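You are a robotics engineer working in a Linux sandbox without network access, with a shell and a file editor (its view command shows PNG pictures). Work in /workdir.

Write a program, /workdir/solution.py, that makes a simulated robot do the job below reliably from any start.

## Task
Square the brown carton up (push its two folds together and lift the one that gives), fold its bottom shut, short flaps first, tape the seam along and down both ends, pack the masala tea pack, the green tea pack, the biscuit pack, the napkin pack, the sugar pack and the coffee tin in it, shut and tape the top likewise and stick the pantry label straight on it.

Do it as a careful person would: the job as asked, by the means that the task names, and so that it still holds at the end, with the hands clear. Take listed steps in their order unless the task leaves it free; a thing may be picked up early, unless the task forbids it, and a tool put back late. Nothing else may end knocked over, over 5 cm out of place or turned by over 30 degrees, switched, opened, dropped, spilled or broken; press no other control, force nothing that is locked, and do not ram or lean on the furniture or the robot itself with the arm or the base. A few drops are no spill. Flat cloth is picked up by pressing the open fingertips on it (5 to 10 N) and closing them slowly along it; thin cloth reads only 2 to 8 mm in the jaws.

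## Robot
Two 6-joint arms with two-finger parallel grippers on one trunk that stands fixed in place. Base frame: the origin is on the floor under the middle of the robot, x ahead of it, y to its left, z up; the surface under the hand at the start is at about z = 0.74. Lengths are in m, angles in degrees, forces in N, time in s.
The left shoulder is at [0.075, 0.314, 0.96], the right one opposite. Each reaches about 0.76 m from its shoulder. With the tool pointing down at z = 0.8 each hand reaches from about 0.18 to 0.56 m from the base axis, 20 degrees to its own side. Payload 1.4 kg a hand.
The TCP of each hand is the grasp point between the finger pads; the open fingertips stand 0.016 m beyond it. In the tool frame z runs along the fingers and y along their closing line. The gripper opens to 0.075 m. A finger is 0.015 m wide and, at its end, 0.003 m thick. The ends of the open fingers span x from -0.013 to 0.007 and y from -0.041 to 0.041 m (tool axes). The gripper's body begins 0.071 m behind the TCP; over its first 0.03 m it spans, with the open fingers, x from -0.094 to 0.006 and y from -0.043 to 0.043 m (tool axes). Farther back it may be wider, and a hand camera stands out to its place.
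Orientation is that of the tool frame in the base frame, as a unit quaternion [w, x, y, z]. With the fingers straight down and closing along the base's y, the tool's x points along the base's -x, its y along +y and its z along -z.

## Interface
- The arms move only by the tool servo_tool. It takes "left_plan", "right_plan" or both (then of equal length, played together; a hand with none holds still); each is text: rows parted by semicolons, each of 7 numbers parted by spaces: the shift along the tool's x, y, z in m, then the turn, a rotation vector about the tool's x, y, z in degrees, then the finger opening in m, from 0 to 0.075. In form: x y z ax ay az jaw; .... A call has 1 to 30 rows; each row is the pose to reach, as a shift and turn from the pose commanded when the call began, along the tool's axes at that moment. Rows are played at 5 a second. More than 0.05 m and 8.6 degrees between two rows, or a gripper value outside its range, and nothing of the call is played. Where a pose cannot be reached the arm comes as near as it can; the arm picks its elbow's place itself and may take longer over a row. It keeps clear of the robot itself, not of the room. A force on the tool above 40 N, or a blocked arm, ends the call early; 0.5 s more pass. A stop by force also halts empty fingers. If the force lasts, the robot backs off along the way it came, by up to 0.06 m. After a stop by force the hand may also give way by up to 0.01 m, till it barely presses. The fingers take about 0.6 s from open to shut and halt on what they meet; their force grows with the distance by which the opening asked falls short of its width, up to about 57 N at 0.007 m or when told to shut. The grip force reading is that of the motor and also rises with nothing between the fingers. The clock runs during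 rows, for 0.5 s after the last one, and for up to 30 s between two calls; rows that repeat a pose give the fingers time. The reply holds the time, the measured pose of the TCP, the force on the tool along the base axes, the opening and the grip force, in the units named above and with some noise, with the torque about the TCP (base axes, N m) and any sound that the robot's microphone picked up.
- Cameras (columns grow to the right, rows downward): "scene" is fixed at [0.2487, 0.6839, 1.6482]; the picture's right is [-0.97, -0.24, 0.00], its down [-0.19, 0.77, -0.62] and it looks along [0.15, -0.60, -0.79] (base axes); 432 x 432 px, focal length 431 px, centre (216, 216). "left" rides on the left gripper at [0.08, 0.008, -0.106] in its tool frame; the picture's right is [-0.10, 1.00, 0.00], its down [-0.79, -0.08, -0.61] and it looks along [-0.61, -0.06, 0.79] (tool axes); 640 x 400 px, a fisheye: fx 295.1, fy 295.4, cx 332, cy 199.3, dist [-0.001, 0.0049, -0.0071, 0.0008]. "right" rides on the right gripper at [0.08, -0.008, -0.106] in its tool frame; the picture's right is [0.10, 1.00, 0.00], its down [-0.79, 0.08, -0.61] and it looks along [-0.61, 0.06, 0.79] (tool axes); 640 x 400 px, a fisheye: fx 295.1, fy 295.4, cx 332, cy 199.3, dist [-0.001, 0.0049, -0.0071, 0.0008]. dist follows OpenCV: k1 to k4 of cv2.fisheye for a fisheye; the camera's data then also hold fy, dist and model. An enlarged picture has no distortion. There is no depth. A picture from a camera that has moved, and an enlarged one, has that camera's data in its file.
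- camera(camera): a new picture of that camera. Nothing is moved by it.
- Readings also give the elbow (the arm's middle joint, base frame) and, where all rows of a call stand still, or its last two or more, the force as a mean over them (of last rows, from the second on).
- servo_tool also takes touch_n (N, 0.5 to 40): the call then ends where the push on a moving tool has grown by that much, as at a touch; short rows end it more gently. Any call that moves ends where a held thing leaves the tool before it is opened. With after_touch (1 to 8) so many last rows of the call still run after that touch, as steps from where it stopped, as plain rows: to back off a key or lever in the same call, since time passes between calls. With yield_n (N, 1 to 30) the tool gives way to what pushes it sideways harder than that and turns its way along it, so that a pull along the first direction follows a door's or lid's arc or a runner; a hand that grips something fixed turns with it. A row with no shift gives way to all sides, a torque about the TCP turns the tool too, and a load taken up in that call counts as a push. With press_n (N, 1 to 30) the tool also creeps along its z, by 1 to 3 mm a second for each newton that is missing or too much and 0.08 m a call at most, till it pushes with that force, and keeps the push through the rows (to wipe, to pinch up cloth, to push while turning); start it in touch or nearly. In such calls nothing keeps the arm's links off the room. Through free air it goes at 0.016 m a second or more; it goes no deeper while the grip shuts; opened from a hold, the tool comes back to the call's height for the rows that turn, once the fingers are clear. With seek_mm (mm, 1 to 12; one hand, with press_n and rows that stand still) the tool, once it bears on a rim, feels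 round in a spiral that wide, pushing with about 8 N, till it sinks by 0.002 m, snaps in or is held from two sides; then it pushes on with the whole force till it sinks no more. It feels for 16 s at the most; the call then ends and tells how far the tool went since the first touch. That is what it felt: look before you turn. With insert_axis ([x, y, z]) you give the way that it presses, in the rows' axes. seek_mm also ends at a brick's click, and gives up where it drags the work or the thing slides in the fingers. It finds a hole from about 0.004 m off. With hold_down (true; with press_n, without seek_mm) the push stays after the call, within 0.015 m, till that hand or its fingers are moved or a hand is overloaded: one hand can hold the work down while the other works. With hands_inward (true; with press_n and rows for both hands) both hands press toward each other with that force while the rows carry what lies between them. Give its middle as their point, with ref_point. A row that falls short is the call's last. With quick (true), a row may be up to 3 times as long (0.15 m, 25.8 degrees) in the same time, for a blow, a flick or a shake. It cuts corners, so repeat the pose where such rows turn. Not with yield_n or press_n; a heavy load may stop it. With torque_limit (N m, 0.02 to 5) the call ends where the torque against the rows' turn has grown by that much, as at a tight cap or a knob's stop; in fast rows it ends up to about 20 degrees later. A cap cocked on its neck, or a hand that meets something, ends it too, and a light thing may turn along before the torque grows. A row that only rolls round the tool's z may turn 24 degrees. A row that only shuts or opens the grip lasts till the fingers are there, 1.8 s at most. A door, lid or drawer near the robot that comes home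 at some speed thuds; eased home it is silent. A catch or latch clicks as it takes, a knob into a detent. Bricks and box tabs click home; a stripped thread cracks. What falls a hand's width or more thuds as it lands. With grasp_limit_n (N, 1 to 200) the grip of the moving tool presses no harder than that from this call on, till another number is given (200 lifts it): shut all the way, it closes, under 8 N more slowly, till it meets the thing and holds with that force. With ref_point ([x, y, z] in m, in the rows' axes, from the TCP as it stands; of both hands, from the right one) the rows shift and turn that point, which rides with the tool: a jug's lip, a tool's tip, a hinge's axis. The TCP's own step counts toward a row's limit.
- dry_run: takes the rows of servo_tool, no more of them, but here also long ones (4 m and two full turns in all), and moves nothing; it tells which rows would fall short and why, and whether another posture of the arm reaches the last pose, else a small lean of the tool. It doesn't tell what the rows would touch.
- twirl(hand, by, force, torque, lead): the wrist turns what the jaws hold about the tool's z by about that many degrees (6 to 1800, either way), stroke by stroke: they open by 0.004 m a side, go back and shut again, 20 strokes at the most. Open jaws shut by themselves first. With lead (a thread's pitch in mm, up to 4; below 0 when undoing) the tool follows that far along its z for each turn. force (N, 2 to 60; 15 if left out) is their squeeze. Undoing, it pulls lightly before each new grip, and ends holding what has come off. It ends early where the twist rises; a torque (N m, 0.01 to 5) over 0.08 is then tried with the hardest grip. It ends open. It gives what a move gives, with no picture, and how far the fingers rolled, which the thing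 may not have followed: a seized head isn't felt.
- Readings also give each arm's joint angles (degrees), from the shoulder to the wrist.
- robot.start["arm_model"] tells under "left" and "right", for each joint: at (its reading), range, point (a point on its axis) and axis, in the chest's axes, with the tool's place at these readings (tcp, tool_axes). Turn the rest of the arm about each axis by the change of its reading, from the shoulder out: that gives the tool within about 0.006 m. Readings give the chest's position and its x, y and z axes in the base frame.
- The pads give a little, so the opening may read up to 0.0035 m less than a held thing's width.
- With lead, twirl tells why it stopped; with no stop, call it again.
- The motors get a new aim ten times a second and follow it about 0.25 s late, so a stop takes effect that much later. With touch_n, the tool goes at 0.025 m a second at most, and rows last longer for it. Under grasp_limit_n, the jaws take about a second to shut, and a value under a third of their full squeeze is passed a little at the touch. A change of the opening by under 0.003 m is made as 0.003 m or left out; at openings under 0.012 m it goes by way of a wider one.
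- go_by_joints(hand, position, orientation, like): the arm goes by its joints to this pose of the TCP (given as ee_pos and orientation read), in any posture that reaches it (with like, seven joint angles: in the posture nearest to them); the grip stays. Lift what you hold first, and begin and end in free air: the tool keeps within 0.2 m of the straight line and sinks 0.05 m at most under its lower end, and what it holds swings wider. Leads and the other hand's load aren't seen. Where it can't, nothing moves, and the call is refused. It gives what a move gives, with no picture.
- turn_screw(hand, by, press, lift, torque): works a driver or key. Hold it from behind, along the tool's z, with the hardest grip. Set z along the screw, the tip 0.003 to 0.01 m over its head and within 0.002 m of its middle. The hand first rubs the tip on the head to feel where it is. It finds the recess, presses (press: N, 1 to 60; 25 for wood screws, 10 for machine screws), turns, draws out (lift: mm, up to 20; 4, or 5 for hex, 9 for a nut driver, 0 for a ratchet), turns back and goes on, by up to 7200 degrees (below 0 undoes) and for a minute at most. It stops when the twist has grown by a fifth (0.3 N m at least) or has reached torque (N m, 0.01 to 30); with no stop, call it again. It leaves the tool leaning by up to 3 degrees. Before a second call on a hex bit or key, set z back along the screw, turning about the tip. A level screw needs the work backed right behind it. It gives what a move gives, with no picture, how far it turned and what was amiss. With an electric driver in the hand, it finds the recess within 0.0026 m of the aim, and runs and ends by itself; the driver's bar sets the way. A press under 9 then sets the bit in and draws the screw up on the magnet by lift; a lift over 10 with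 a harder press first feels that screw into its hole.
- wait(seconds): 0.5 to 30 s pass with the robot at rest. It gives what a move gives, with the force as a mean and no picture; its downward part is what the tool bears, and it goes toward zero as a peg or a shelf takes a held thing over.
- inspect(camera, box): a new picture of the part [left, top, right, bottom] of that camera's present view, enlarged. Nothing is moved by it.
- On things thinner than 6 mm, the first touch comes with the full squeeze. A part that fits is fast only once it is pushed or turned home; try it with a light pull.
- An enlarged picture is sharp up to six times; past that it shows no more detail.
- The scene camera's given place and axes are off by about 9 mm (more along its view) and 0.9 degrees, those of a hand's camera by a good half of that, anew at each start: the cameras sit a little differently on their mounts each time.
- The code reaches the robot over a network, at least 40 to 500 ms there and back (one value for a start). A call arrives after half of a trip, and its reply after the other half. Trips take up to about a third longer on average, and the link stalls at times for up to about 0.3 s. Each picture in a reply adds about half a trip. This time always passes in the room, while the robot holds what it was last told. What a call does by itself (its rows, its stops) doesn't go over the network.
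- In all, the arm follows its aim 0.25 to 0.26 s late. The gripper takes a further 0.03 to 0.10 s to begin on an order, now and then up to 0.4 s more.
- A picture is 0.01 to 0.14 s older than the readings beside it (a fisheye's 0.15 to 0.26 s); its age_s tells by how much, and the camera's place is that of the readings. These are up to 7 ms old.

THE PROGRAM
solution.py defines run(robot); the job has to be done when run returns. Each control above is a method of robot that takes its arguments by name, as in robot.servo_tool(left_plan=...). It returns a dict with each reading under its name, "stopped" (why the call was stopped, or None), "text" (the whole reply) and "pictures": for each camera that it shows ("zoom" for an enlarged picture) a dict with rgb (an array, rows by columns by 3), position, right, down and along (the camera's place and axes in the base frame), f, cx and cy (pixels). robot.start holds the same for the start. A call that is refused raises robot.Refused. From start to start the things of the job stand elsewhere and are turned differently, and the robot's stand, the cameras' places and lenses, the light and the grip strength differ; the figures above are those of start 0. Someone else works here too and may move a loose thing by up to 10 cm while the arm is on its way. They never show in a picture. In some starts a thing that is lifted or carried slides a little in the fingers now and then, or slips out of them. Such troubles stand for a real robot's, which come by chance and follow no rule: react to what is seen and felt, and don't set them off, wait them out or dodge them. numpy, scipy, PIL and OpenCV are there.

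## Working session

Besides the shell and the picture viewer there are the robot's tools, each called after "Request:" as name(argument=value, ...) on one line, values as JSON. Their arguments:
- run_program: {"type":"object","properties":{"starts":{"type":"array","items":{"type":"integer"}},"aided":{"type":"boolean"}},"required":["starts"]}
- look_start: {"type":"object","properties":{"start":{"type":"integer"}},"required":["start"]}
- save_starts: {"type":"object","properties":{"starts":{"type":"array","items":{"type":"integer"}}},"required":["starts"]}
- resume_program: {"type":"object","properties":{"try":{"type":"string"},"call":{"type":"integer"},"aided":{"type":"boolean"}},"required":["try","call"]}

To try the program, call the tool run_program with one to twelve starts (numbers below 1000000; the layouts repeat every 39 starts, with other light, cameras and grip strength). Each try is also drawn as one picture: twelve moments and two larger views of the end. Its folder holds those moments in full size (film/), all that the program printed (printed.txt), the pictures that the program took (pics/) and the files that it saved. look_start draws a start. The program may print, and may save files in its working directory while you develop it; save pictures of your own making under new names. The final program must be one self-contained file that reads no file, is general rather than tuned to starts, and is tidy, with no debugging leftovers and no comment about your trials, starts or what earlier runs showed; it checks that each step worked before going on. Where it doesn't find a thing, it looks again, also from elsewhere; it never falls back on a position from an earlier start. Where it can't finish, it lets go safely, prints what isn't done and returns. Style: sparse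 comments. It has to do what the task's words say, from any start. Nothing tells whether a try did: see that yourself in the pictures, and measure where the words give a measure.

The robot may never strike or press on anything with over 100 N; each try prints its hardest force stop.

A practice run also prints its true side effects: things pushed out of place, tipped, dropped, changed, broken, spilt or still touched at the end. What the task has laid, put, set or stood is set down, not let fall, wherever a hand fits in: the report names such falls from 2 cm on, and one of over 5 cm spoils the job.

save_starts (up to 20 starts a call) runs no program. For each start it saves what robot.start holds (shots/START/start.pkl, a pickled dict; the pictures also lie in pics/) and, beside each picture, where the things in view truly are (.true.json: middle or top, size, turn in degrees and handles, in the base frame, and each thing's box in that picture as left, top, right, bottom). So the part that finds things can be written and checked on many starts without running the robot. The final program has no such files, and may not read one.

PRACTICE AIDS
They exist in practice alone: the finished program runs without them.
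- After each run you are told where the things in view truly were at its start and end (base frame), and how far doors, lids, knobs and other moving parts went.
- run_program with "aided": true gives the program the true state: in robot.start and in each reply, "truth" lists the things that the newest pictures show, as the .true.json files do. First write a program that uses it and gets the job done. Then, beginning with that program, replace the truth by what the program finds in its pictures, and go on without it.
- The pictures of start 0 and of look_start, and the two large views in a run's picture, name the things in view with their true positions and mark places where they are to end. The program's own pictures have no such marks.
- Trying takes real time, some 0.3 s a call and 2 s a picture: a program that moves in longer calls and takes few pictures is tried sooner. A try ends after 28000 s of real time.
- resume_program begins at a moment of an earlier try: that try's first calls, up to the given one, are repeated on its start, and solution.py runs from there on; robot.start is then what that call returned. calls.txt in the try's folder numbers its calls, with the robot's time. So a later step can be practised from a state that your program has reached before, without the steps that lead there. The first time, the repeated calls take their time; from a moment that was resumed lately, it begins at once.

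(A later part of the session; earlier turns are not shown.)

```bash
cd /workdir; tail -32 runs/116_start195/log.txt | cut -c1-220; grep -E "fold_open" runs/116_start195/trace.txt | cut -c1-130 | head -30
```

```text
[stock call 101 t=164 real 87]
label [6, 9] -0.4 | gun [11, 6] 0.6 | sheet [5, -3] 2.1 | mas [2, 2] 0.4 | gre [-3, 8] -0.1 | bis [-1, 6] 1.8 | cof [1, 5] 0.0 | sug [0, 7] -0.0 | nap [-1, 3] 3.1
t189 c117 undisturbed True 
t194 c119 see_good mas True err [0, 0] 0.9 
t204 c124 pick mas left (0, 0.0, 0) True w 0.0448 inhand [-2, 1, 12] believed [-3, 0, 12] 
t212 c129 put mas True [0.31, 0.26, 0.76] err [-3, 4] 1.0 
t215 c131 see_good cof True err [-1, 4] 0.0 
t231 c139 pick cof left (0, 0.0, 0) False w 0.0752 inhand [-50, -68, 80] believed None 
t232 c141 see_good cof False err [1, 4] 0.0 
t232 c141 pick cof left (0, 0.0, 0) False w 0.0752 inhand [-50, -68, 91] believed None 
t238 c145 see_sheet [0.369, -0.037] 16 err [5, -3] 1.0 
t271 c166 see_sheet [0.361, 0.043] 1 err [1, 0] 2.1 
t278 c169 see_good cof True err [1, 5] 0.0 
t290 c177 pick cof left (0, 0.0, 0) True w 0.0488 inhand [3, 3, 16] believed [-3, 0, 17] 
t298 c183 put cof True [0.56, 0.16, 0.76] err [2, 5] 0.0 
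t304 c185 see_good sug True err [3, 11] 2.3 
t323 c195 see_good sug True err [6, 9] 3.8 
t323 c195 drag sug left err [1, 8] -3.0 
t325 c197 see_good sug True err [9, 15] 5.0 
t335 c202 pick sug left (20, 0.0, 0) True w 0.0416 inhand [-14, -7, 12] believed [-7, 0, 9] 
t346 c207 put sug True [0.49, 0.23, 0.757] err [-1, 7] 3.0 
label [6, 9] -0.4 | gun [11, 6] 0.6 | sheet [1, 0] 2.1 | mas [-3, 4] 1.0 | gre [-3, 8] -0.1 | bis [-1, 6] 1.8 | cof [2, 5] 0.0 | sug [-1, 7] 3.0 | nap [-1, 3] 3.1
t375 c224 undisturbed True 
[room call 225 t=378 real 193]
t384 c229 see_sheet [0.359, 0.041] 1 err [-1, -2] 2.0 
  poked l F[-1, 4, 6] w0.0 r F[0, -8, -1] w0.0752 M [0.359, -0.033, 0.748] rv [0, 0, -1] th 2  
  55 [-2.09802020e-04 -2.14178547e-01  1.34008673e-01] -0.108 l F[0, 3, 7] w0.0 r F[-3, -7, 3] w0.0752 M [0.36, -0.001, 0.809] rv [0, 0, 0] th 50  
  104 l F[-1, 2, 4] w0.0 r F[0, -1, 12] w0.0744 M [0.36, 0.07, 0.828] rv [1, 0, -1] th 106  
  135 l F[-1, -1, 0] w0.0 r F[-3, -5, 8] w0.0748 M [0.36, 0.084, 0.804] rv [0, 0, 0] th 135  
  held l F[0, -1, 0] w0.0 r F[-2, -4, 10] w0.0748 M [0.36, 0.085, 0.804] rv [0, 0, 0] th 135  
t458 c252 see_carton q0.94 at [0.363, 0.032, 0.828] yaw -0.9 err [2, 2, 0] -0.3 skew 1.4/3.4 [0, 0, 0, 0]  
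[square call 253 t=460 real 237]
230 t389 fold_open>travel l[354,190,794]F[-3,0,1]w27 M [0.359, -0.042, 0.747] rv [0, 0, -1] th 2 
231 t391 fold_open>travel r[364,-244,815]F[0,1,2]w75 M [0.359, -0.042, 0.747] rv [0, 0, -1] th 2 
232 t392 square_up>fold_open l[353,191,769]F[1,0,1]w0 M [0.359, -0.042, 0.747] rv [0, 0, -1] th 2 
233 t394 square_up>fold_open l[354,190,755]F[-4,1,7]w0 M [0.359, -0.042, 0.747] rv [0, 0, -1] th 2 
234 t395 square_up>fold_open r[364,-245,783]F[1,0,2]w75 M [0.359, -0.042, 0.747] rv [0, 0, -1] th 2 
235 t396 fold_open>touch r[363,-245,778]F[1,0,1]w75 M [0.359, -0.042, 0.747] rv [0, 0, -1] th 2 
236 t397 fold_open>touch r[363,-245,773]F[0,0,0]w75 M [0.359, -0.042, 0.747] rv [0, 0, -1] th 2 
237 t398 fold_open>touch r[363,-245,768]F[-2,0,0]w75 M [0.359, -0.042, 0.747] rv [0, 0, -1] th 2 
238 t398 fold_open>touch r[363,-246,768]F[0,0,4]w74 M [0.359, -0.042, 0.747] rv [0, 0, -1] th 2 
239 t399 fold_open>touch r[363,-246,768]F[-1,-1,9]w74 M [0.359, -0.042, 0.747] rv [0, 0, -1] th 2 
240 t401 square_up>fold_open r[360,-246,777]F[0,0,-2]w75 M [0.359, -0.042, 0.747] rv [0, 0, -1] th 2 
241 t403 square_up>fold_open r[360,-205,776]F[2,-5,1]w75 M [0.359, -0.034, 0.747] rv [0, 0, -1] th 2 
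242 t404 square_up>fold_open r[360,-205,781]F[0,-8,-1]w75 M [0.359, -0.033, 0.748] rv [0, 0, -1] th 2 
243 t408 square_up>fold_open r[360,-139,896]F[-3,-7,3]w75 M [0.36, -0.001, 0.809] rv [0, 0, 0] th 50 
244 t410 square_up>fold_open r[358,3,932]F[0,-1,12]w74 M [0.36, 0.07, 0.828] rv [1, 0, -1] th 106 
245 t413 square_up>fold_open l[357,356,943]F[-2,-3,-1]w0 M [0.361, 0.075, 0.824] rv [0, 0, -1] th 108 
246 t415 square_up>fold_open r[356,60,888]F[-3,-5,8]w75 M [0.36, 0.084, 0.804] rv [0, 0, 0] th 135 
248 t450 square_up>fold_open r[356,-87,963]F[-1,0,-2]w75 M [0.36, 0.03, 0.828] rv [0, 0, 0] th 93 
```

```bash
cd /workdir && cat src/h_square.py && cat src/z_run.py
```

```text
POKE = vec(-0.003, -OPEN / 2, 0.016)


def poke_at(y, z, tilt=18):
    """The open hand, in the flat carton's frame, with its outer fingertip at this place."""
    R = rot(X, tilt) @ leaned()
    return Pose(vec(0, y, z) - R @ POKE, R)


def plan_stations(scene):
    """Where the flat carton is squared up, where the carton is worked on and where it is packed."""
    solid = scene.boxes('carton', *GOODS)
    edge = np.array([(x, y, 0.01, 0) for x in np.linspace(-0.135, 0.135, 10) for y in np.linspace(-0.297, 0.127, 15)])
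    poke = np.c_[poke_at(-0.318, 0) @ hand_shape(OPEN)[:, :3], hand_shape(OPEN)[:, 3]]

    def room(pose, balls):
        return gap(np.c_[pose @ balls[:, :3], balls[:, 3]], solid)

    least = min(room(scene.sheet, edge) - 0.002, 0.008)
    options = [flat((x, y, yaw), TABLE) for x in np.arange(0.34, 0.43, 0.01) for y in np.arange(-0.06, 0.07, 0.01) for yaw in (0, -8, 8)]
    options.sort(key=lambda p: abs(p.p[0] - max(0.36, scene.low[0] + 0.07)) + 0.5 * p.p[1] + abs(yaw_of(p)) / 300)
    for berth, pose in itertools.product((0.028, 0.018, 0.008), options):
        if room(pose, edge) > 0.012 and room(pose, poke) > berth and all(room(scene.sheet.toward(pose, t), edge) > least for t in (0.1, 0.25, 0.5, 0.75)):
            x = max(0.35, scene.low[0] + 0.1)
            return pose, flat((x, -0.03, 0), TABLE), flat((x - 0.02, 0, 0), TABLE)
    raise Failed('there is no room for the flat carton')


def slide_sheet(rig, scene, goal):
    """Both hands press their fingertips on the flat carton and slide it."""
    for _ in range(4):
        start = see_sheet(rig, scene)
        if np.linalg.norm(start.p - goal.p) < 0.014 and angle(start.R, goal.R) < 4:
            return
        paths, above = {}, {}
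        for hand, y in (('left', 0.07), ('right', -0.2)):
            spot = vec(np.clip(0.38 - (start.p[0] + goal.p[0]) / 2, -0.09, 0.09), y, SHEET_TOP)
            paths[hand] = [start.toward(goal, t) @ spot for t in np.linspace(0, 1, 6)]
            R = fingertip_on(rig, hand, paths[hand], scene.boxes('carton'))
            if R is None:
                raise Failed('the flat carton is out of reach')
            above[hand] = against(paths[hand][0] + 0.014 * Z, Z, R)
        meet(rig, scene, {h: above[h].shifted(0.02 * Z) for h in HANDS})
        rig.move(**above, speed=0.08)
        for hand, points in paths.items():
            rig.touch(hand, -Z, 0.04)
            paths[hand] = [rig.pose(hand).shifted(p - points[0]) for p in points]
        rig.move(**{h: pressed_along(rig, h, paths[h], 5, 1.8) for h in HANDS}, speed=0.06)
        rig.move(**{h: [rig.pose(h), rig.pose(h).shifted(0.05 * Z)] for h in HANDS}, speed=0.08)
        scene.sheet = goal
    raise Failed('the flat carton could not be brought into place')


def lying_on(sheet, skew):
    return Carton(sheet @ Pose(vec(-HIGH / 2, 0, (WIDE + CARD) / 2), LYING)).skewed(skew)


def fold_open(rig, scene, sheet, start, height, hold):
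    """One fingertip backs the left fold. The other hand pushes the right fold up and over, till the creases have set."""
    pivot, floor = -LONG / 2, 0.0

    def backing(y, z, tilt=-35):
        return against(sheet @ vec(0, y, z), Z, sheet.R @ rot(X, tilt) @ leaned())

    def poking(y, z, tilt=18, push=0.0, press=0.0):
        at = sheet @ poke_at(y, z, tilt)
        return rig.arm['right'].braced(at, [(at @ POKE, -push * sheet.R[:, 1]), (at @ (POKE + OPEN * Y), press * Z)])

    def tip():
        return sheet.inv() @ (rig.pose('right') @ POKE)

    def swung(a, firm=1.0, away=0.0):
        """The fingers astride the fold, with the wall raised by this angle."""
        depth, tilt = np.interp(a, (10, 45), (-0.004, 0.015)), np.interp(a, (12, 45), (18, 12))
        push = np.interp(a, (20, 30, 45, 65, 100, 104, 135), (15, 13, 8, 4.5, 4, 2, 1))
        press = np.interp(a, (12, 30, 85, 100, 104, 135), (0, 1, 3, 6, 8, 5))
        y = pivot - WIDE * cosd(a) + depth * min(0.2, cosd(a) / sind(a)) - CARD / 2 * (a > 45)
        return poking(y - away, floor + CARD + WIDE * sind(a) - depth + away, tilt, firm * push, firm * press)

    rig.travel('left', backing(0.141, 0.04), scene.boxes(), jaw=0.0)
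    rig.travel('right', swung(start, 0, 0.03) if start > 15 else poking(-0.318, 0.045), scene.boxes(), jaw=OPEN)
    rig.move(left=backing(0.141, 0.012), speed=0.06)
    rig.move(left=backing(0.141, -0.009), speed=0.04)
    if start <= 15:
        rig.move(right=poking(-0.318, 0.014), speed=0.06)
        rig.touch('right', -Z, 0.04)
        floor = min(tip()[2], 0.003) - 0.0008
        rig.move(right=poking(-0.318, floor + height + 0.002), speed=0.03)
        sag = floor + height - tip()[2]
        rig.move(right=poking(-0.258, floor + height + 0.002 + sag), speed=0.04)
        pivot = tip()[1] + WIDE - 0.003
        rig.move(right=poking(tip()[1], floor + height + 0.006, 18, 9), speed=0.06); rp(rig,'poked')
    else:
        rig.move(right=swung(start, 0), speed=0.06)
    rig.move(right=[swung(a) for a in (12, 20, 30, 45, 55) if a > start] or swung(start), speed=0.06); rp(rig,f'55 {tip()} {pivot:.3f}')
    if pivot < 0.031 - LONG / 2 and tip()[1] > pivot - WIDE * cosd(42):
        rig.move(right=[swung(a) for a in (65, 85, 100, 104) if a > start], speed=0.08); rp(rig,104)
        rig.move(left=[backing(0.19, 0.03, -40), backing(0.25, 0.1, -45), backing(0.30, 0.2, -45)])
        rig.move(right=[swung(a) for a in (120, 134)], speed=0.08); rp(rig,135)
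        rig.wait(hold); rp(rig,'held')
        rig.move(right=[swung(a, 0.15) for a in (132, 120, 105, 92)] + [swung(85, 0), swung(85, 0, 0.04)], speed=0.08)
        return 0.0
    rig.move(right=[swung(30, 0.2), swung(12, 0), swung(12, 0, 0.03)], speed=0.08)
    rig.move(left=backing(0.15, 0.05))
    return -85.0


def square_up(rig, scene):
    sheet, start = see_sheet(rig, scene), 0
    for height, hold in ((0.010, 30), (0.008, 30), (0.012, 30), (0.009, 30), (0.011, 30)):
        scene.carton, scene.sheet = lying_on(sheet, fold_open(rig, scene, sheet, start, height, hold)), None
        carton = see_carton(rig, scene, skews=(0, -15, -35, -55, -70, -85))
        if carton.skew > -4:
            return
        start, sheet = 90 + carton.skew, flat((*carton.skewed(0).middle()[:2], carton.yaw()), TABLE)
    raise Failed('the carton could not be squared up')


def make_room(rig, scene):
    """Clears the middle of the table and brings the flat carton there."""
    undisturbed(rig, scene)
    square, scene.bench, scene.stowage = plan_stations(scene)
    zones = [box_of(square, block((-0.145, -0.36, 0), (0.145, 0.14, 0))), box_of(square, block((-0.05, 0, 0), (0.07, 0.175, 0))),
             box_of(scene.bench, block((-0.07, -0.155, 0), (0.21, 0.155, 0))), (scene.stowage, vec(0.1, 0.175, 0))]
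    zones += [(scene.bench @ flat((0, 0, yaw), 0), vec(0.07, 0.16, 0)) for yaw in (0, 45, 90, 135)]
    later = [(scene.stowage.shifted(0.093 * Z), vec(0.09, 0.13, 0.093))]
    sweep = [box_of(scene.sheet.toward(square, t), SHEET[0] * (1.06, 1.03, 1) + 0.004 * Y) for t in (0.1, 0.4, 0.7, 1)]
    clear(rig, scene, zones + sweep, later, urgent=sweep)
    slide_sheet(rig, scene, square)
    for _ in range(3):
        clear(rig, scene, zones, later)
        if undisturbed(rig, scene):
            break


STEPS = (('make room', make_room),
         ('square the carton up', square_up),
         ('stand it on end', lambda rig, scene: set_on_end(rig, scene, scene.bench)),
         ('fold the short bottom flaps', fold_bottom_short),
         ('fold the long bottom flaps', fold_long),
         ('tape the bottom from one end', tape_end),
         ('turn the carton round', half_turn),
         ('tape the bottom from the other end', tape_end),
         ('lay the carton on its side', lay_down),
         ('stand it on its bottom', lambda rig, scene: set_on_end(rig, scene, scene.stowage)),
         ('pack the goods', pack),
         ('fold the short top flaps', fold_top_short),
         ('fold the long top flaps', fold_long),
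         ('tape the top from one end', tape_end),
         ('turn the carton round again', half_turn),
         ('tape the top from the other end', tape_end),
         ('put the tape gun back', return_gun),
         ('stick the label on', stick_label),
         ('take the hands away', rest))


def get_clear(rig, scene):
    """Sets down whatever a hand holds and takes both hands away."""
    for hand in HANDS:
        rig.rebase(hand)
        if rig.load[hand] is not None or rig.width(hand) > rig.jaw[hand] + 0.001:
            rig.weight[hand] = None
            rig.touch(hand, -Z, 0.3)
            let_go(rig, hand, min(OPEN, rig.width(hand) + 0.02))
            rig.move(**{hand: rig.pose(hand).shifted(0.08 * Z)}, speed=0.06)
    for hand in cramped_first(rig, scene, HANDS) if scene else ():
        try:
            rest(rig, scene, hand)
        except Failed:
            rig.move(**{hand: rig.pose(hand).shifted(0.08 * Z)}, speed=0.06)


def attempt(rig, scene, name, step):
    """Does a step. After a mishap the hands get clear, the carton is looked at and the step is begun anew."""
    for _ in range(2):
        try:
            return step(rig, scene)
        except (Failed, rig.robot.Refused) as mishap:
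            print(f'Trying again to {name}: {mishap}.')
            get_clear(rig, scene)
            if scene.carton is not None:
                see_carton(rig, scene)
    return step(rig, scene)


def run(robot):
    rig, scene, todo = Rig(robot), None, list(STEPS)
    try:
        scene = take_stock(rig)
        while todo:
            attempt(rig, scene, *todo[0])
            todo.pop(0)
    except Exception as mishap:
        print(f'Stopped: {mishap}. Not done: {", ".join(name for name, _ in todo)}.')
        with contextlib.suppress(robot.Refused):
            get_clear(rig, scene)
    else:
        print('The carton is packed, taped and labelled.')
```

```bash
cd /workdir && cat src/f_scene.py && ls runs/115_start195 runs/115_start195/pics | head -80
```

```text
def find_placard(points):
    """A box round the leaning board at the back, from the points seen on it."""
    points = points[(points[:, 2] > 0.79) & (points[:, 2] < 1.02) & (points[:, 0] > 0.5) & (points[:, 0] < 1.0) & (np.abs(points[:, 1] - 0.05) < 0.42)]
    if len(points) < 20:
        return []
    terms = np.c_[np.ones(len(points)), points[:, 1:] - (0, TABLE)]
    plane = least_squares(lambda c: (terms @ c - points[:, 0]) / 0.003, (np.median(points[:, 0]) - 0.06, 0, 0.4), loss='cauchy').x
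    on = points[np.abs(terms @ plane - points[:, 0]) < 0.008]
    y = np.percentile(on[:, 1], (2, 98)).mean()
    foot = Pose([plane[0] + plane[1] * y, y, TABLE], frame(vec(plane[2], 0, 1), y=vec(plane[1], 1, 0)))
    return [box_of(foot, block((0, -0.225, 0), (0.1, 0.225, 0.3)))]


class Scene:
    """Where the things on the table are."""

    def __init__(self, rig, views, points):
        sight = Sight(rig, views)
        self.fixed, self.goods, self.carton, self.creased = find_placard(points), {}, None, []
        self.sheet, self.label, self.found, self.sight = None, None, None, sight
        self.gun, self.gun_home, self.holster, self.grip = None, None, None, None
        self.sheet = self.sure('carton', find_sheet(sight))
        self.gun = self.sure('tape gun', find_gun(sight, self.boxes()))
        self.label = self.sure('label', find_label(sight))
        self.fixed.append(box_of(self.label, FEEDER))
        for name in GOODS:
            self.goods[name] = self.sure(name, find_good(sight, name, self.boxes()))
        corners = np.vstack([pose @ (CORNERS * half) for pose, half in self.boxes()[len(self.fixed):]])
        self.low, self.high = corners[:, :2].min(0), corners[:, :2].max(0)
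        bare = sight.plan(TABLE, lambda p: p.table)[30:90].mean(0) > 0.5
        self.high[1] = max(y for y, ok in zip(TABLETOP[0, :, 1], bare) if y < self.high[1] + (0.16 if ok else 0.0))
        self.low[0] = max(self.low[0], 0.19, find_edge(sight) + 0.012)

    @staticmethod
    def sure(name, found):
        if found[1] < 0.5:
            raise Failed(f'the {name} was not found')
        return found[0]

    def boxes(self, *but):
        boxes = list(self.fixed) + [(pose, GOODS[name][1] / 2) for name, pose in self.goods.items() if name not in but]
        if self.sheet is not None and 'carton' not in but:
            boxes.append(box_of(self.sheet, SHEET[0]))
        if self.carton is not None and 'carton' not in but:
            boxes += self.carton.boxes()
        if self.gun is not None and 'gun' not in but:
            boxes += [box_of(self.gun, part) for part in GUN + [GUN_HEAD]]
        if self.label is not None and 'label' not in but:
            boxes.append(box_of(self.label, LABEL))
        return boxes

    def on_sheet(self, point, margin=0.0):
        return self.sheet is not None and gap(np.r_[point[:2], TABLE, 0][None], [(box_of(self.sheet, SHEET[0])[0], vec(0.1355, 0.2115, 1))]) < -margin

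    def inland(self, points):
        """How far points lie within the part of the table that is known to bear things."""
        return np.minimum(points[..., :2] - self.low, self.high - points[..., :2]).min(-1)


def heading(arm, point):
    return math.degrees(math.atan2(point[1] - arm.base[1], point[0] - arm.base[0]))


def cramped_first(rig, scene, hands):
    return sorted(hands, key=lambda hand: min(rig.arm[hand].margin(rig.cmd[hand]), 20) + 1000 * min(rig.room(hand, rig.joints(hand), scene.boxes()), 0.03))


def rest(rig, scene, *hands):
    for hand in cramped_first(rig, scene, hands or HANDS):
        if np.linalg.norm(rig.cmd[hand].p - sided(hand, *SURVEY[-1]).p) > 0.01:
            rig.travel(hand, sided(hand, *SURVEY[-1]), scene.boxes(), jaw=OPEN if rig.load[hand] is None else None)


def meet(rig, scene, goals, jaw=0.0):
    """Both hands go to their poses, the first after the second has made way."""
    first, second = goals
    arm = rig.arm[first]
    if gap_between(arm.balls(arm.solve(goals[first])[0], rig.shape(first, OPEN)), rig.balls[second]) < 0.03:
        rest(rig, scene, second)
    for hand, goal in goals.items():
        rig.travel(hand, goal, scene.boxes(), jaw=jaw)


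def vantage(rig, hand, points, boxes, normal=None):
    """A free pose from which the hand's camera has these points in view, and faces their normal if one is given."""
    arm, mount, lens, s = rig.arm[hand], rig.mount[hand], rig.lens[hand], 1 if hand == 'left' else -1
    here, options = arm.solve(rig.cmd[hand])[0], []
    for swerve, tilt, roll, far in itertools.product((0, -15, 15, -30, -45), (25, 40, 55, 70), range(-60, 61, 30), (0.3, 0.36, 0.42, 0.48)):
        aim = leaned(heading(arm, points.mean(0)) + s * swerve, tilt, s * roll)
        pose = Pose(points.mean(0) - far * aim[:, 2] - aim @ rot(Y, 22) @ mount.p, aim @ rot(Y, 22))
        q, reach = arm.solve(pose)
        if reach > 8:
            seen = lens.sample(lens.pose @ (pose @ mount).inv() @ points[None], lens.free.astype(np.float32)).mean()
            seen += 0 if normal is None else min(-aim[:, 2] @ normal, 0.7)
            options.append((seen - 0.5 * far - abs(swerve) / 300 - np.abs(q - here).max() / 1500, q, pose))
    options.sort(key=lambda o: -o[0])
    return next((pose for _, q, pose in options if rig.room(hand, q, boxes, rig.shape(hand, OPEN)) > 0.03), sided(hand, *SURVEY[1]))


def overview(rig, scene, parts, hands=HANDS):
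    """Each hand takes a picture of these shapes from its own side."""
    points = np.vstack(parts)
    for hand in cramped_first(rig, scene, hands):
        rig.travel(hand, vantage(rig, hand, points, scene.boxes()), scene.boxes(), jaw=OPEN)
    return Sight(rig, [rig.look(hand) for hand in hands])


def see_carton(rig, scene, *others, **free):
    """Finds the carton about where it should be, or else in one of these other states."""
    for wider in (False, True):
        scene.sight = look_round(rig, scene) if wider else overview(rig, scene, scene.carton.outline())
        carton, quality = max((find_carton(scene.sight, guess, **free) for guess in (scene.carton, *others)), key=lambda f: f[1])
        if quality > 0.7:
            scene.carton = carton
            return carton
    raise Failed('the carton does not stand as it should')


def see_sheet(rig, scene):
    pose, quality = find_sheet(overview(rig, scene, [scene.sheet @ SHEET[0]]), scene.sheet)
    if quality < 0.7:
        pose, quality = find_sheet(look_round(rig, scene))
    if quality < 0.7:
        raise Failed('the flat carton was lost')
    scene.sheet = pose
    return pose


def look_round(rig, scene, postures=(1, 2, 4, 6), hands=HANDS):
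    """New pictures of the whole table."""
    views = []
    rest(rig, scene)
    for hand in hands:
        for pose in (sided(hand, *SURVEY[k]) for k in postures):
            if rig.clearance(hand, pose, scene.boxes(), OPEN) > 0.02:
                rig.travel(hand, pose, scene.boxes(), jaw=OPEN)
                views.append(rig.look(hand))
    return Sight(rig, views)


def reaching(rig, hand, point, tilts=(0, 10, 20, 30, 40, 50), roll=0):
    """The most upright pose with the TCP at this point that is well within reach."""
    poses = [Pose(point, leaned(heading(rig.arm[hand], point), tilt, roll)) for tilt in tilts]
    return next((p for p in poses if rig.arm[hand].margin(p, p.shifted(0.06 * Z)) > 8), None)


def feel_table(rig, scene):
    """Each hand touches the bare table at three places far apart."""
    touches, views, boxes = [], [], scene.boxes()
    for hand in HANDS:
        spots = [reaching(rig, hand, p + (TABLE + 0.016) * Z, (0, 10, 20)) for p in TABLETOP[::4, ::4][outside(boxes, 0.032)[::4, ::4]]
                 if scene.inland(p) > 0.015 and p[0] > 0.24]
        spots = [p for p in spots if p and rig.room(hand, rig.arm[hand].solve(p.shifted(0.03 * Z))[0], boxes, hand_shape(0.0)) > 0.022][::2]
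        if len(spots) < 3:
            continue
        for spot in max(itertools.combinations(spots[::1 + len(spots) // 40], 3), key=lambda c: abs(cross(c[1].p - c[0].p, c[2].p - c[0].p)[2])):
            rig.travel(hand, spot.shifted(0.05 * Z), boxes, jaw=0.0)
            views.append(rig.look(hand))
            rig.move(**{hand: spot.shifted(0.016 * Z)}, speed=0.08)
            if rig.touch(hand, -Z, 0.045):
                touches.append((hand, rig.reading(hand)))
            rig.move(**{hand: spot.shifted(0.06 * Z)})
        rest(rig, scene, hand)
    return touches, views


def take_stock(rig):
    """Checks the arms against what they see and feel, and finds the things."""
    for last in (False, True):
        views = survey(rig)
        points = calibrate(rig, views)
        rig.grey = {h: table_colour([v for v in views if v.hand == h]) for h in HANDS}
        rig.lens = {v.hand: v for v in views}
        try:
            touches, more = feel_table(rig, Scene(rig, views, points))
            return Scene(rig, views, calibrate(rig, views + more, touches))
        except Failed:
            if last:
                raise
runs/115_start195:
calls.txt
film
film.png
pics
printed.txt
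solution.py

runs/115_start195/pics:
000_left.json
000_left.png
000_right.json
000_right.png
000_scene.json
000_scene.png
005_left.json
005_left.png
008_left.json
008_left.png
010_left.json
010_left.png
013_left.json
013_left.png
015_left.json
015_left.png
018_left.json
018_left.png
020_left.json
020_left.png
023_right.json
023_right.png
025_right.json
025_right.png
027_right.json
027_right.png
030_right.json
030_right.png
032_right.json
032_right.png
035_right.json
035_right.png
037_right.json
037_right.png
040_left.json
040_left.png
053_left.json
053_left.png
067_left.json
067_left.png
082_right.json
082_right.png
095_right.json
095_right.png
109_right.json
109_right.png
123_left.json
123_left.png
125_left.json
125_left.png
127_left.json
127_left.png
129_left.json
129_left.png
132_right.json
132_right.png
134_right.json
134_right.png
136_right.json
136_right.png
138_right.json
138_right.png
141_left.json
141_left.png
153_left.json
153_left.png
168_left.json
168_left.png
169_right.json
169_right.png
190_left.json
```

```bash
cd /workdir && cat runs/115_start195/printed.txt; wc -l runs/115_start195/calls.txt; sed -n 165,420p runs/115_start195/calls.txt | cut -c1-170; ls runs/115_start195/pics | grep png | tail -30
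```

```text
Trying again to square the carton up: the carton could not be squared up.
Stopped: matmul: Input operand 0 does not have enough dimensions (has 0, gufunc core with signature (n?,k),(k,m?)->(n?,m?) requires 1). Not done: square the carton up, stand it on end, fold the short bottom flaps, fold the long bottom flaps, tape the bottom from one end, turn the carton round, tape the bottom from the other end, lay the carton on its side, stand it on its bottom, pack the goods, fold the short top flaps, fold the long top flaps, tape the top from one end, turn the carton round again, tape the top from the other end, put the tape gun back, stick the label on, take the hands away.
308 runs/115_start195/calls.txt
165 274.1 s servo_tool
166 274.3 s camera
167 276.2 s servo_tool
168 277.3 s servo_tool
169 278.6 s servo_tool
170 282.1 s servo_tool
171 283.7 s servo_tool
172 286.3 s servo_tool
173 287.6 s servo_tool
174 289.0 s servo_tool
175 290.8 s servo_tool
176 292.3 s servo_tool
177 297.0 s servo_tool
178 301.3 s servo_tool
179 301.5 s camera
180 303.3 s servo_tool
181 303.5 s camera
182 306.5 s servo_tool
183 306.7 s camera
184 309.5 s servo_tool
185 309.7 s camera
186 314.1 s servo_tool
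187 314.3 s camera
188 316.1 s servo_tool
189 317.0 s servo_tool
190 317.2 s camera
191 320.2 s servo_tool
192 321.1 s servo_tool
193 321.3 s camera
194 324.2 s servo_tool
195 325.1 s servo_tool
196 325.2 s camera
197 329.7 s servo_tool
198 332.7 s servo_tool
199 332.9 s camera
200 333.2 s camera
201 336.7 s servo_tool
202 338.8 s servo_tool
203 340.2 s servo_tool
204 341.6 s servo_tool
205 342.9 s servo_tool
206 343.8 s servo_tool
207 344.7 s servo_tool
208 345.7 s servo_tool
209 346.6 s servo_tool
210 347.5 s servo_tool
211 349.0 s servo_tool
212 351.4 s servo_tool
213 352.5 s servo_tool
214 355.7 s servo_tool
215 359.1 s servo_tool
216 360.2 s servo_tool
217 362.8 s servo_tool
218 364.9 s servo_tool
219 365.1 s camera
220 365.4 s camera
221 367.6 s servo_tool
222 369.9 s servo_tool
223 370.8 s servo_tool
224 372.1 s servo_tool
225 373.4 s servo_tool
226 374.7 s servo_tool
227 375.6 s servo_tool
228 376.5 s servo_tool
229 377.4 s servo_tool
230 378.3 s servo_tool
231 379.6 s servo_tool
232 381.9 s servo_tool
233 383.0 s servo_tool
234 386.1 s servo_tool
235 389.4 s servo_tool
236 390.5 s servo_tool
237 393.5 s servo_tool
238 395.7 s servo_tool
239 395.9 s camera
240 396.2 s camera
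241 398.9 s servo_tool
242 401.4 s servo_tool
243 402.7 s servo_tool
244 404.1 s servo_tool
245 405.4 s servo_tool
246 406.3 s servo_tool
247 407.2 s servo_tool
248 408.1 s servo_tool
249 409.0 s servo_tool
250 409.9 s servo_tool
251 411.6 s servo_tool
252 413.9 s servo_tool
253 415.0 s servo_tool
254 418.1 s servo_tool
255 421.5 s servo_tool
256 422.6 s servo_tool
257 425.4 s servo_tool
258 427.3 s servo_tool
259 427.5 s camera
260 427.8 s camera
261 430.3 s servo_tool
262 432.4 s servo_tool
263 433.8 s servo_tool
264 435.1 s servo_tool
265 436.4 s servo_tool
266 437.3 s servo_tool
267 438.3 s servo_tool
268 439.2 s servo_tool
269 440.1 s servo_tool
270 441.0 s servo_tool
271 442.5 s servo_tool
272 444.8 s servo_tool
273 446.7 s servo_tool
274 450.0 s servo_tool
275 453.3 s servo_tool
276 454.3 s servo_tool
277 457.2 s servo_tool
278 458.8 s servo_tool
279 459.0 s camera
280 459.3 s camera
281 462.2 s servo_tool
282 463.7 s servo_tool
283 465.0 s servo_tool
284 466.3 s servo_tool
285 467.6 s servo_tool
286 468.5 s servo_tool
287 469.4 s servo_tool
288 470.3 s servo_tool
289 471.3 s servo_tool
290 472.2 s servo_tool
291 473.9 s servo_tool
292 476.4 s servo_tool
293 478.2 s servo_tool
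294 481.5 s servo_tool
295 484.8 s servo_tool
296 485.9 s servo_tool
297 489.4 s servo_tool
298 490.9 s servo_tool
299 491.1 s camera
300 491.4 s camera
301 494.4 s servo_tool
302 499.2 s servo_tool
303 502.1 s servo_tool
304 507.1 s servo_tool
305 507.3 s camera
306 507.6 s camera
307 510.8 s servo_tool
308 515.7 s servo_tool
138_right.png
141_left.png
153_left.png
168_left.png
169_right.png
190_left.png
191_right.png
194_left.png
209_left.png
211_left.png
213_left.png
215_left.png
218_right.png
221_right.png
224_right.png
227_right.png
231_left.png
232_right.png
252_left.png
253_right.png
274_left.png
275_right.png
295_left.png
296_right.png
317_left.png
318_right.png
338_left.png
339_right.png
345_left.png
346_right.png
```

```bash
cd /workdir && cat src/b_motion.py
```

```text
FRAME = [(Pose([0.5, 0, TABLE - 0.1]), vec(0.45, 1, 0.1)), (Pose([0.0, 0, 0.872]), vec(0.164, 0.45, 0.029)),
         (Pose([-0.04, 0, 1.3]), vec(0.03, 0.04, 0.5))] + [(Pose([0.06, y, 0.95]), vec(0.05, 0.05, 0.06)) for y in (0.3, -0.3)]
SWEEP = np.radians([0.55, 0.55, 0.5, 0.28, 0.22, 0.11])


class Failed(Exception):
    pass


class Rig:
    """Both arms: keeps the commanded poses and turns waypoints into rows."""

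    def __init__(self, robot):
        self.robot = robot
        self.last, self.ended = robot.start, None
        chest = np.array(robot.start['chest position'])
        self.arm = {h: Arm(robot.start['arm_model'][h], chest) for h in HANDS}
        self.given = {h: self.reading(h).inv() @ View(robot.start['pictures'][h]).pose for h in HANDS}
        self.mount = dict(self.given)
        self.sent = {h: self.reading(h) for h in HANDS}
        self.cmd = {h: self.pose(h) for h in HANDS}
        self.jaw = {h: min(OPEN, self.width(h)) for h in HANDS}
        self.load, self.weight, self.heard = dict.fromkeys(HANDS), dict.fromkeys(HANDS), ''
        self.feel()

    def feel(self):
        self.balls = {h: self.arm[h].balls(self.joints(h), self.shape(h)) for h in HANDS}

    def pose(self, hand):
        return self.arm[hand].true(self.reading(hand))

    def reading(self, hand):
        w, x, y, z = self.last[hand + '_orientation']
        return Pose(self.last[hand + '_ee_pos'], Rotation.from_quat([x, y, z, w]).as_matrix())

    def joints(self, hand):
        return self.arm[hand].solve(self.pose(hand))[0]

    def width(self, hand):
        return self.last[hand + '_gripper_width']

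    def force(self, hand):
        return np.array(self.last[hand + '_wrist_force'])

    def move(self, left=None, right=None, speed=0.15, spin=40.0, **options):
        """Each hand gets a list of waypoints: a pose, an opening, or (pose, opening). Both lists are played in step."""
        plans = {h: p if isinstance(p, list) else [p] for h, p in (('left', left), ('right', right)) if p is not None}
        rows = {h: [] for h in plans}
        at = {h: (self.cmd[h], self.jaw[h]) for h in plans}
        for k in range(max(len(p) for p in plans.values())):
            goal, n = {}, 1
            for h, plan in plans.items():
                w = plan[k] if k < len(plan) else None
                goal[h] = at[h] if w is None else w if isinstance(w, tuple) else (w, at[h][1]) if isinstance(w, Pose) else (at[h][0], w)
                n = max(n, np.linalg.norm(goal[h][0].p - at[h][0].p) / (0.2 * min(speed, 0.235)),
                        angle(goal[h][0].R, at[h][0].R) / (0.2 * min(spin, 41.0)))
            n = math.ceil(n - 1e-6)
            for h in plans:
                (a, ja), (b, jb) = at[h], goal[h]
                rows[h] += [(self.bearing(h, a.toward(b, i / n)), ja + (jb - ja) * i / n) for i in range(1, n + 1)]
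            at = goal
        rows = self.smoothed(rows)
        total = len(next(iter(rows.values())))
        size = math.ceil(total / math.ceil(total / 30))
        for first in range(0, total, size):
            if self.play({h: r[first:first + size] for h, r in rows.items()}, **options):
                return self.ended
        self.cmd.update({h: self.arm[h].nearest(at[h][0]) for h in plans})
        return None

    def bearing(self, hand, pose):
        """The nearest command within reach that brings the hand, with what it carries, to this pose."""
        arm, weight = self.arm[hand], self.weight[hand]
        return arm.nearest(pose if weight is None else arm.braced(pose, [(pose @ weight[0], -weight[1] * Z)]))

    def smoothed(self, rows):
        """Splits the steps that have grown too long where a pose was out of reach."""
        out = {h: [(self.arm[h].true(self.sent[h]), None)] for h in rows}
        for step in zip(*rows.values()):
            ends = {h: (out[h][-1][0], *row) for h, row in zip(rows, step)}
            n = math.ceil(max(max(np.linalg.norm(b.p - a.p) / 0.048, angle(a.R, b.R) / 8.3, 0.1) for a, b, _ in ends.values()))
            for h, (a, b, jaw) in ends.items():
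                out[h] += [(a.toward(b, i / n), jaw) for i in range(1, n + 1)]
        return {h: r[1:] for h, r in out.items()}

    def play(self, rows, **options):
        for h, part in rows.items():
            back = self.sent[h].inv()
            steps = [(back @ self.arm[h].read(pose), jaw) for pose, jaw in part]
            options[h + '_plan'] = '; '.join(
                ' '.join(f'{v:.5f}' for v in (*s.p, *np.degrees(rotvec(s.R)), min(max(jaw, 0), OPEN))) for s, jaw in steps)
        self.last = self.robot.servo_tool(**options)
        self.ended = self.last['stopped'] or next((f'{k}: {v}' for k, v in self.last.items() if 'out of reach' in k), None)
        self.heard += ' '.join(str(v) for k, v in self.last.items() if 'sound' in k or 'heard' in k)
        for h, part in rows.items():
            self.sent[h], self.jaw[h] = self.arm[h].read(part[-1][0]), part[-1][1]
            if self.ended:
                self.rebase(h)
        self.feel()
        return self.ended

    def rebase(self, hand):
        self.cmd[hand], self.sent[hand] = self.pose(hand), self.reading(hand)

    def shape(self, hand, jaw=None):
        if self.load[hand] is None:
            return hand_shape(self.jaw[hand] if jaw is None else jaw)
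        return np.vstack([hand_shape(round(self.width(hand), 3)), self.load[hand]])

    def room(self, hand, q, boxes, shape=None):
        """How far the arm at these joint angles stays from the boxes, the robot and the other arm."""
        other = HANDS[hand == 'left']
        balls = self.arm[hand].balls(q, self.shape(hand) if shape is None else shape)
        return min(gap(balls, boxes + FRAME), gap_between(balls, self.balls[other]))

    def clearance(self, hand, pose, boxes, jaw=0.0, tips=True):
        """The room that the hand has at this pose, or -1 out of reach. Its fingertips may be at the table."""
        q, reach = self.arm[hand].solve(pose)
        if reach < 4:
            return -1.0
        balls = self.arm[hand].balls(q, hand_shape(jaw))
        return min(gap(balls if tips else balls[18:], boxes), gap(balls[18:], FRAME))

    def route(self, hand, a, b, room, margin):
        """Joint angles that lead from a to b and keep this margin, or less near the ends. Two trees grow toward each other."""
        arm, random = self.arm[hand], np.random.default_rng(0)
        ends = [(q, room(q) - 0.003) for q in (a, b)]

        def toward(p, q):
            t, length, last = 0.0, np.abs(q - p) @ SWEEP + 1e-9, p
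            while last is not q:
                here = q if t >= 1 else p + t * (q - p)
                spare = room(here) - min(margin, *[least + 0.1 * np.abs(here - end) @ SWEEP for end, least in ends])
                if spare < 0:
                    break
                last, t = here, t + (spare + 0.008) / length
            return last

        def grow(tree, q):
            way = min(tree, key=lambda way: np.abs(way[-1] - q) @ SWEEP)
            tree.append(way + [toward(way[-1], q)])
            return tree[-1]

        if toward(a, b) is b:
            return [a, b]
        trees = [[[a]], [[b]]]
        for k in range(600):
            spread = 8 + k / 8
            q = arm.within(a + (b - a) * random.random() + spread * (random.normal(size=6) * (0.6, 0.7, 0.7, 1, 1, 1) - (0, 0.4, 0.3, 0, 0, 0)), 3)
            if q[2] < 35 or np.abs(arm.solve(arm.chain(q)[0])[0] - q).max() > 1:
                continue
            first = grow(trees[k % 2], q)
            second = grow(trees[1 - k % 2], first[-1])
            if second[-1] is first[-1]:
                way = (first + second[-2::-1])[::1 - k % 2 * 2]
                for _ in range(2):
                    way = [p + t * (q - p) for p, q in zip(way, way[1:]) for t in (0, 1 / 3, 2 / 3)] + [b]
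                    short = [way[0]]
                    while len(way) > 1:
                        way = way[next((i for i in range(len(way) - 1, 1, -1) if toward(way[0], way[i]) is way[i]), 1):]
                        short.append(way[0])
                    way = short
                return way
        return None

    def travel(self, hand, goal, boxes, jaw=None, speed=0.2, spin=40.0):
        """Goes to a pose by the joints, round whatever is in the way."""
        arm, jaw = self.arm[hand], self.jaw[hand] if jaw is None else jaw
        narrow = min(jaw, self.jaw[hand])
        shape = self.shape(hand, narrow)
        a, b = (arm.within(arm.solve(p)[0], 1) for p in (self.cmd[hand], goal))
        ways = (self.route(hand, a, b, lambda q: self.room(hand, q, boxes, shape), margin) for margin in (0.03, 0.02, 0.012, 0.004))
        way = next(filter(None, ways), None)
        if way is None:
            raise Failed(f'no free way for the {hand} hand')
        poses = []
        for p, q in zip(way, way[1:]):
            poses += [arm.chain(r)[0] for r in np.linspace(p, q, int(np.abs(q - p).max() / 7) + 2)[1:]]
            poses.append(poses[-1])
        self.move(**{hand: [(p, narrow) for p in poses[:-2] + [goal]] + [jaw] * int(jaw > narrow)}, speed=speed, spin=spin)
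        astray = np.linalg.norm(self.pose(hand).p - goal.p) > 0.007 or angle(self.pose(hand).R, goal.R) > 2.5
        if astray and not self.ended and self.load[hand] is None:
            self.rebase(hand)
            self.move(**{hand: goal}, speed=0.08)
        return self.ended

    def settle(self, hand, goal, weights=(1, 1, 1), within=0.002):
        """Makes up for friction and sag till the hand stands at the goal. Returns what it added to the command."""
        for _ in range(3):
            miss = (goal.p - self.pose(hand).p) * weights
            if np.linalg.norm(miss) < within or np.linalg.norm(self.cmd[hand].p + miss - goal.p) > 0.03 or self.force(hand) @ unit(miss) < -15:
                break
            self.move(**{hand: self.cmd[hand].shifted(0.9 * miss)}, speed=0.05)
        return self.cmd[hand].p - goal.p

    def wait(self, seconds):
        self.last = self.robot.wait(seconds=seconds)

    def touch(self, hand, direction, reach, step=0.005):
        """Steps along a direction till the hand no longer follows. False if nothing was met."""
        start, stuck = self.cmd[hand], 0.0
        for k in range(1, round(reach / step) + 1):
            before = self.pose(hand).p
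            self.move(**{hand: start.shifted(k * step * direction)}, speed=0.05)
            went = (self.pose(hand).p - before) @ direction
            stuck = stuck + step - went if went < 0.5 * step else 0.0
            if self.ended or stuck > 0.0065 and k > 2:
                return True
        return False

    def look(self, hand):
        view = View(self.robot.camera(camera=hand)['pictures'][hand])
        view.hand, view.jaw, view.read = hand, self.width(hand), view.pose @ self.given[hand].inv()
        return self.place(view)

    def place(self, view):
        """Gives a hand's picture the true pose of its camera and a mask of what the gripper leaves free."""
        mount = self.mount[view.hand]
        view.pose = self.arm[view.hand].true(view.read) @ mount
        rows, columns = np.indices(view.rgb.shape[:2])
        hidden = (np.hypot(columns - view.c[0], rows - view.c[1]) > 308).astype(np.uint8)
        fingers = finger_points(view.jaw)
        body = [(x, y, z) for x in (-0.098, 0.008) for y in np.linspace(-0.05, 0.05, 5) for z in (-0.068, -0.085, -0.16)]
        for part in [np.vstack([fingers[s * fingers[:, 1] > 0], (0.008, s * (view.jaw / 2 + 0.032), -0.058)]) for s in (1, -1)] + [body]:
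            cv2.fillConvexPoly(hidden, cv2.convexHull(np.round(view.project(part, mount)).astype(np.int32)), 1)
        view.free = cv2.dilate(hidden, np.ones((7, 7), np.uint8)) == 0
        return view
```

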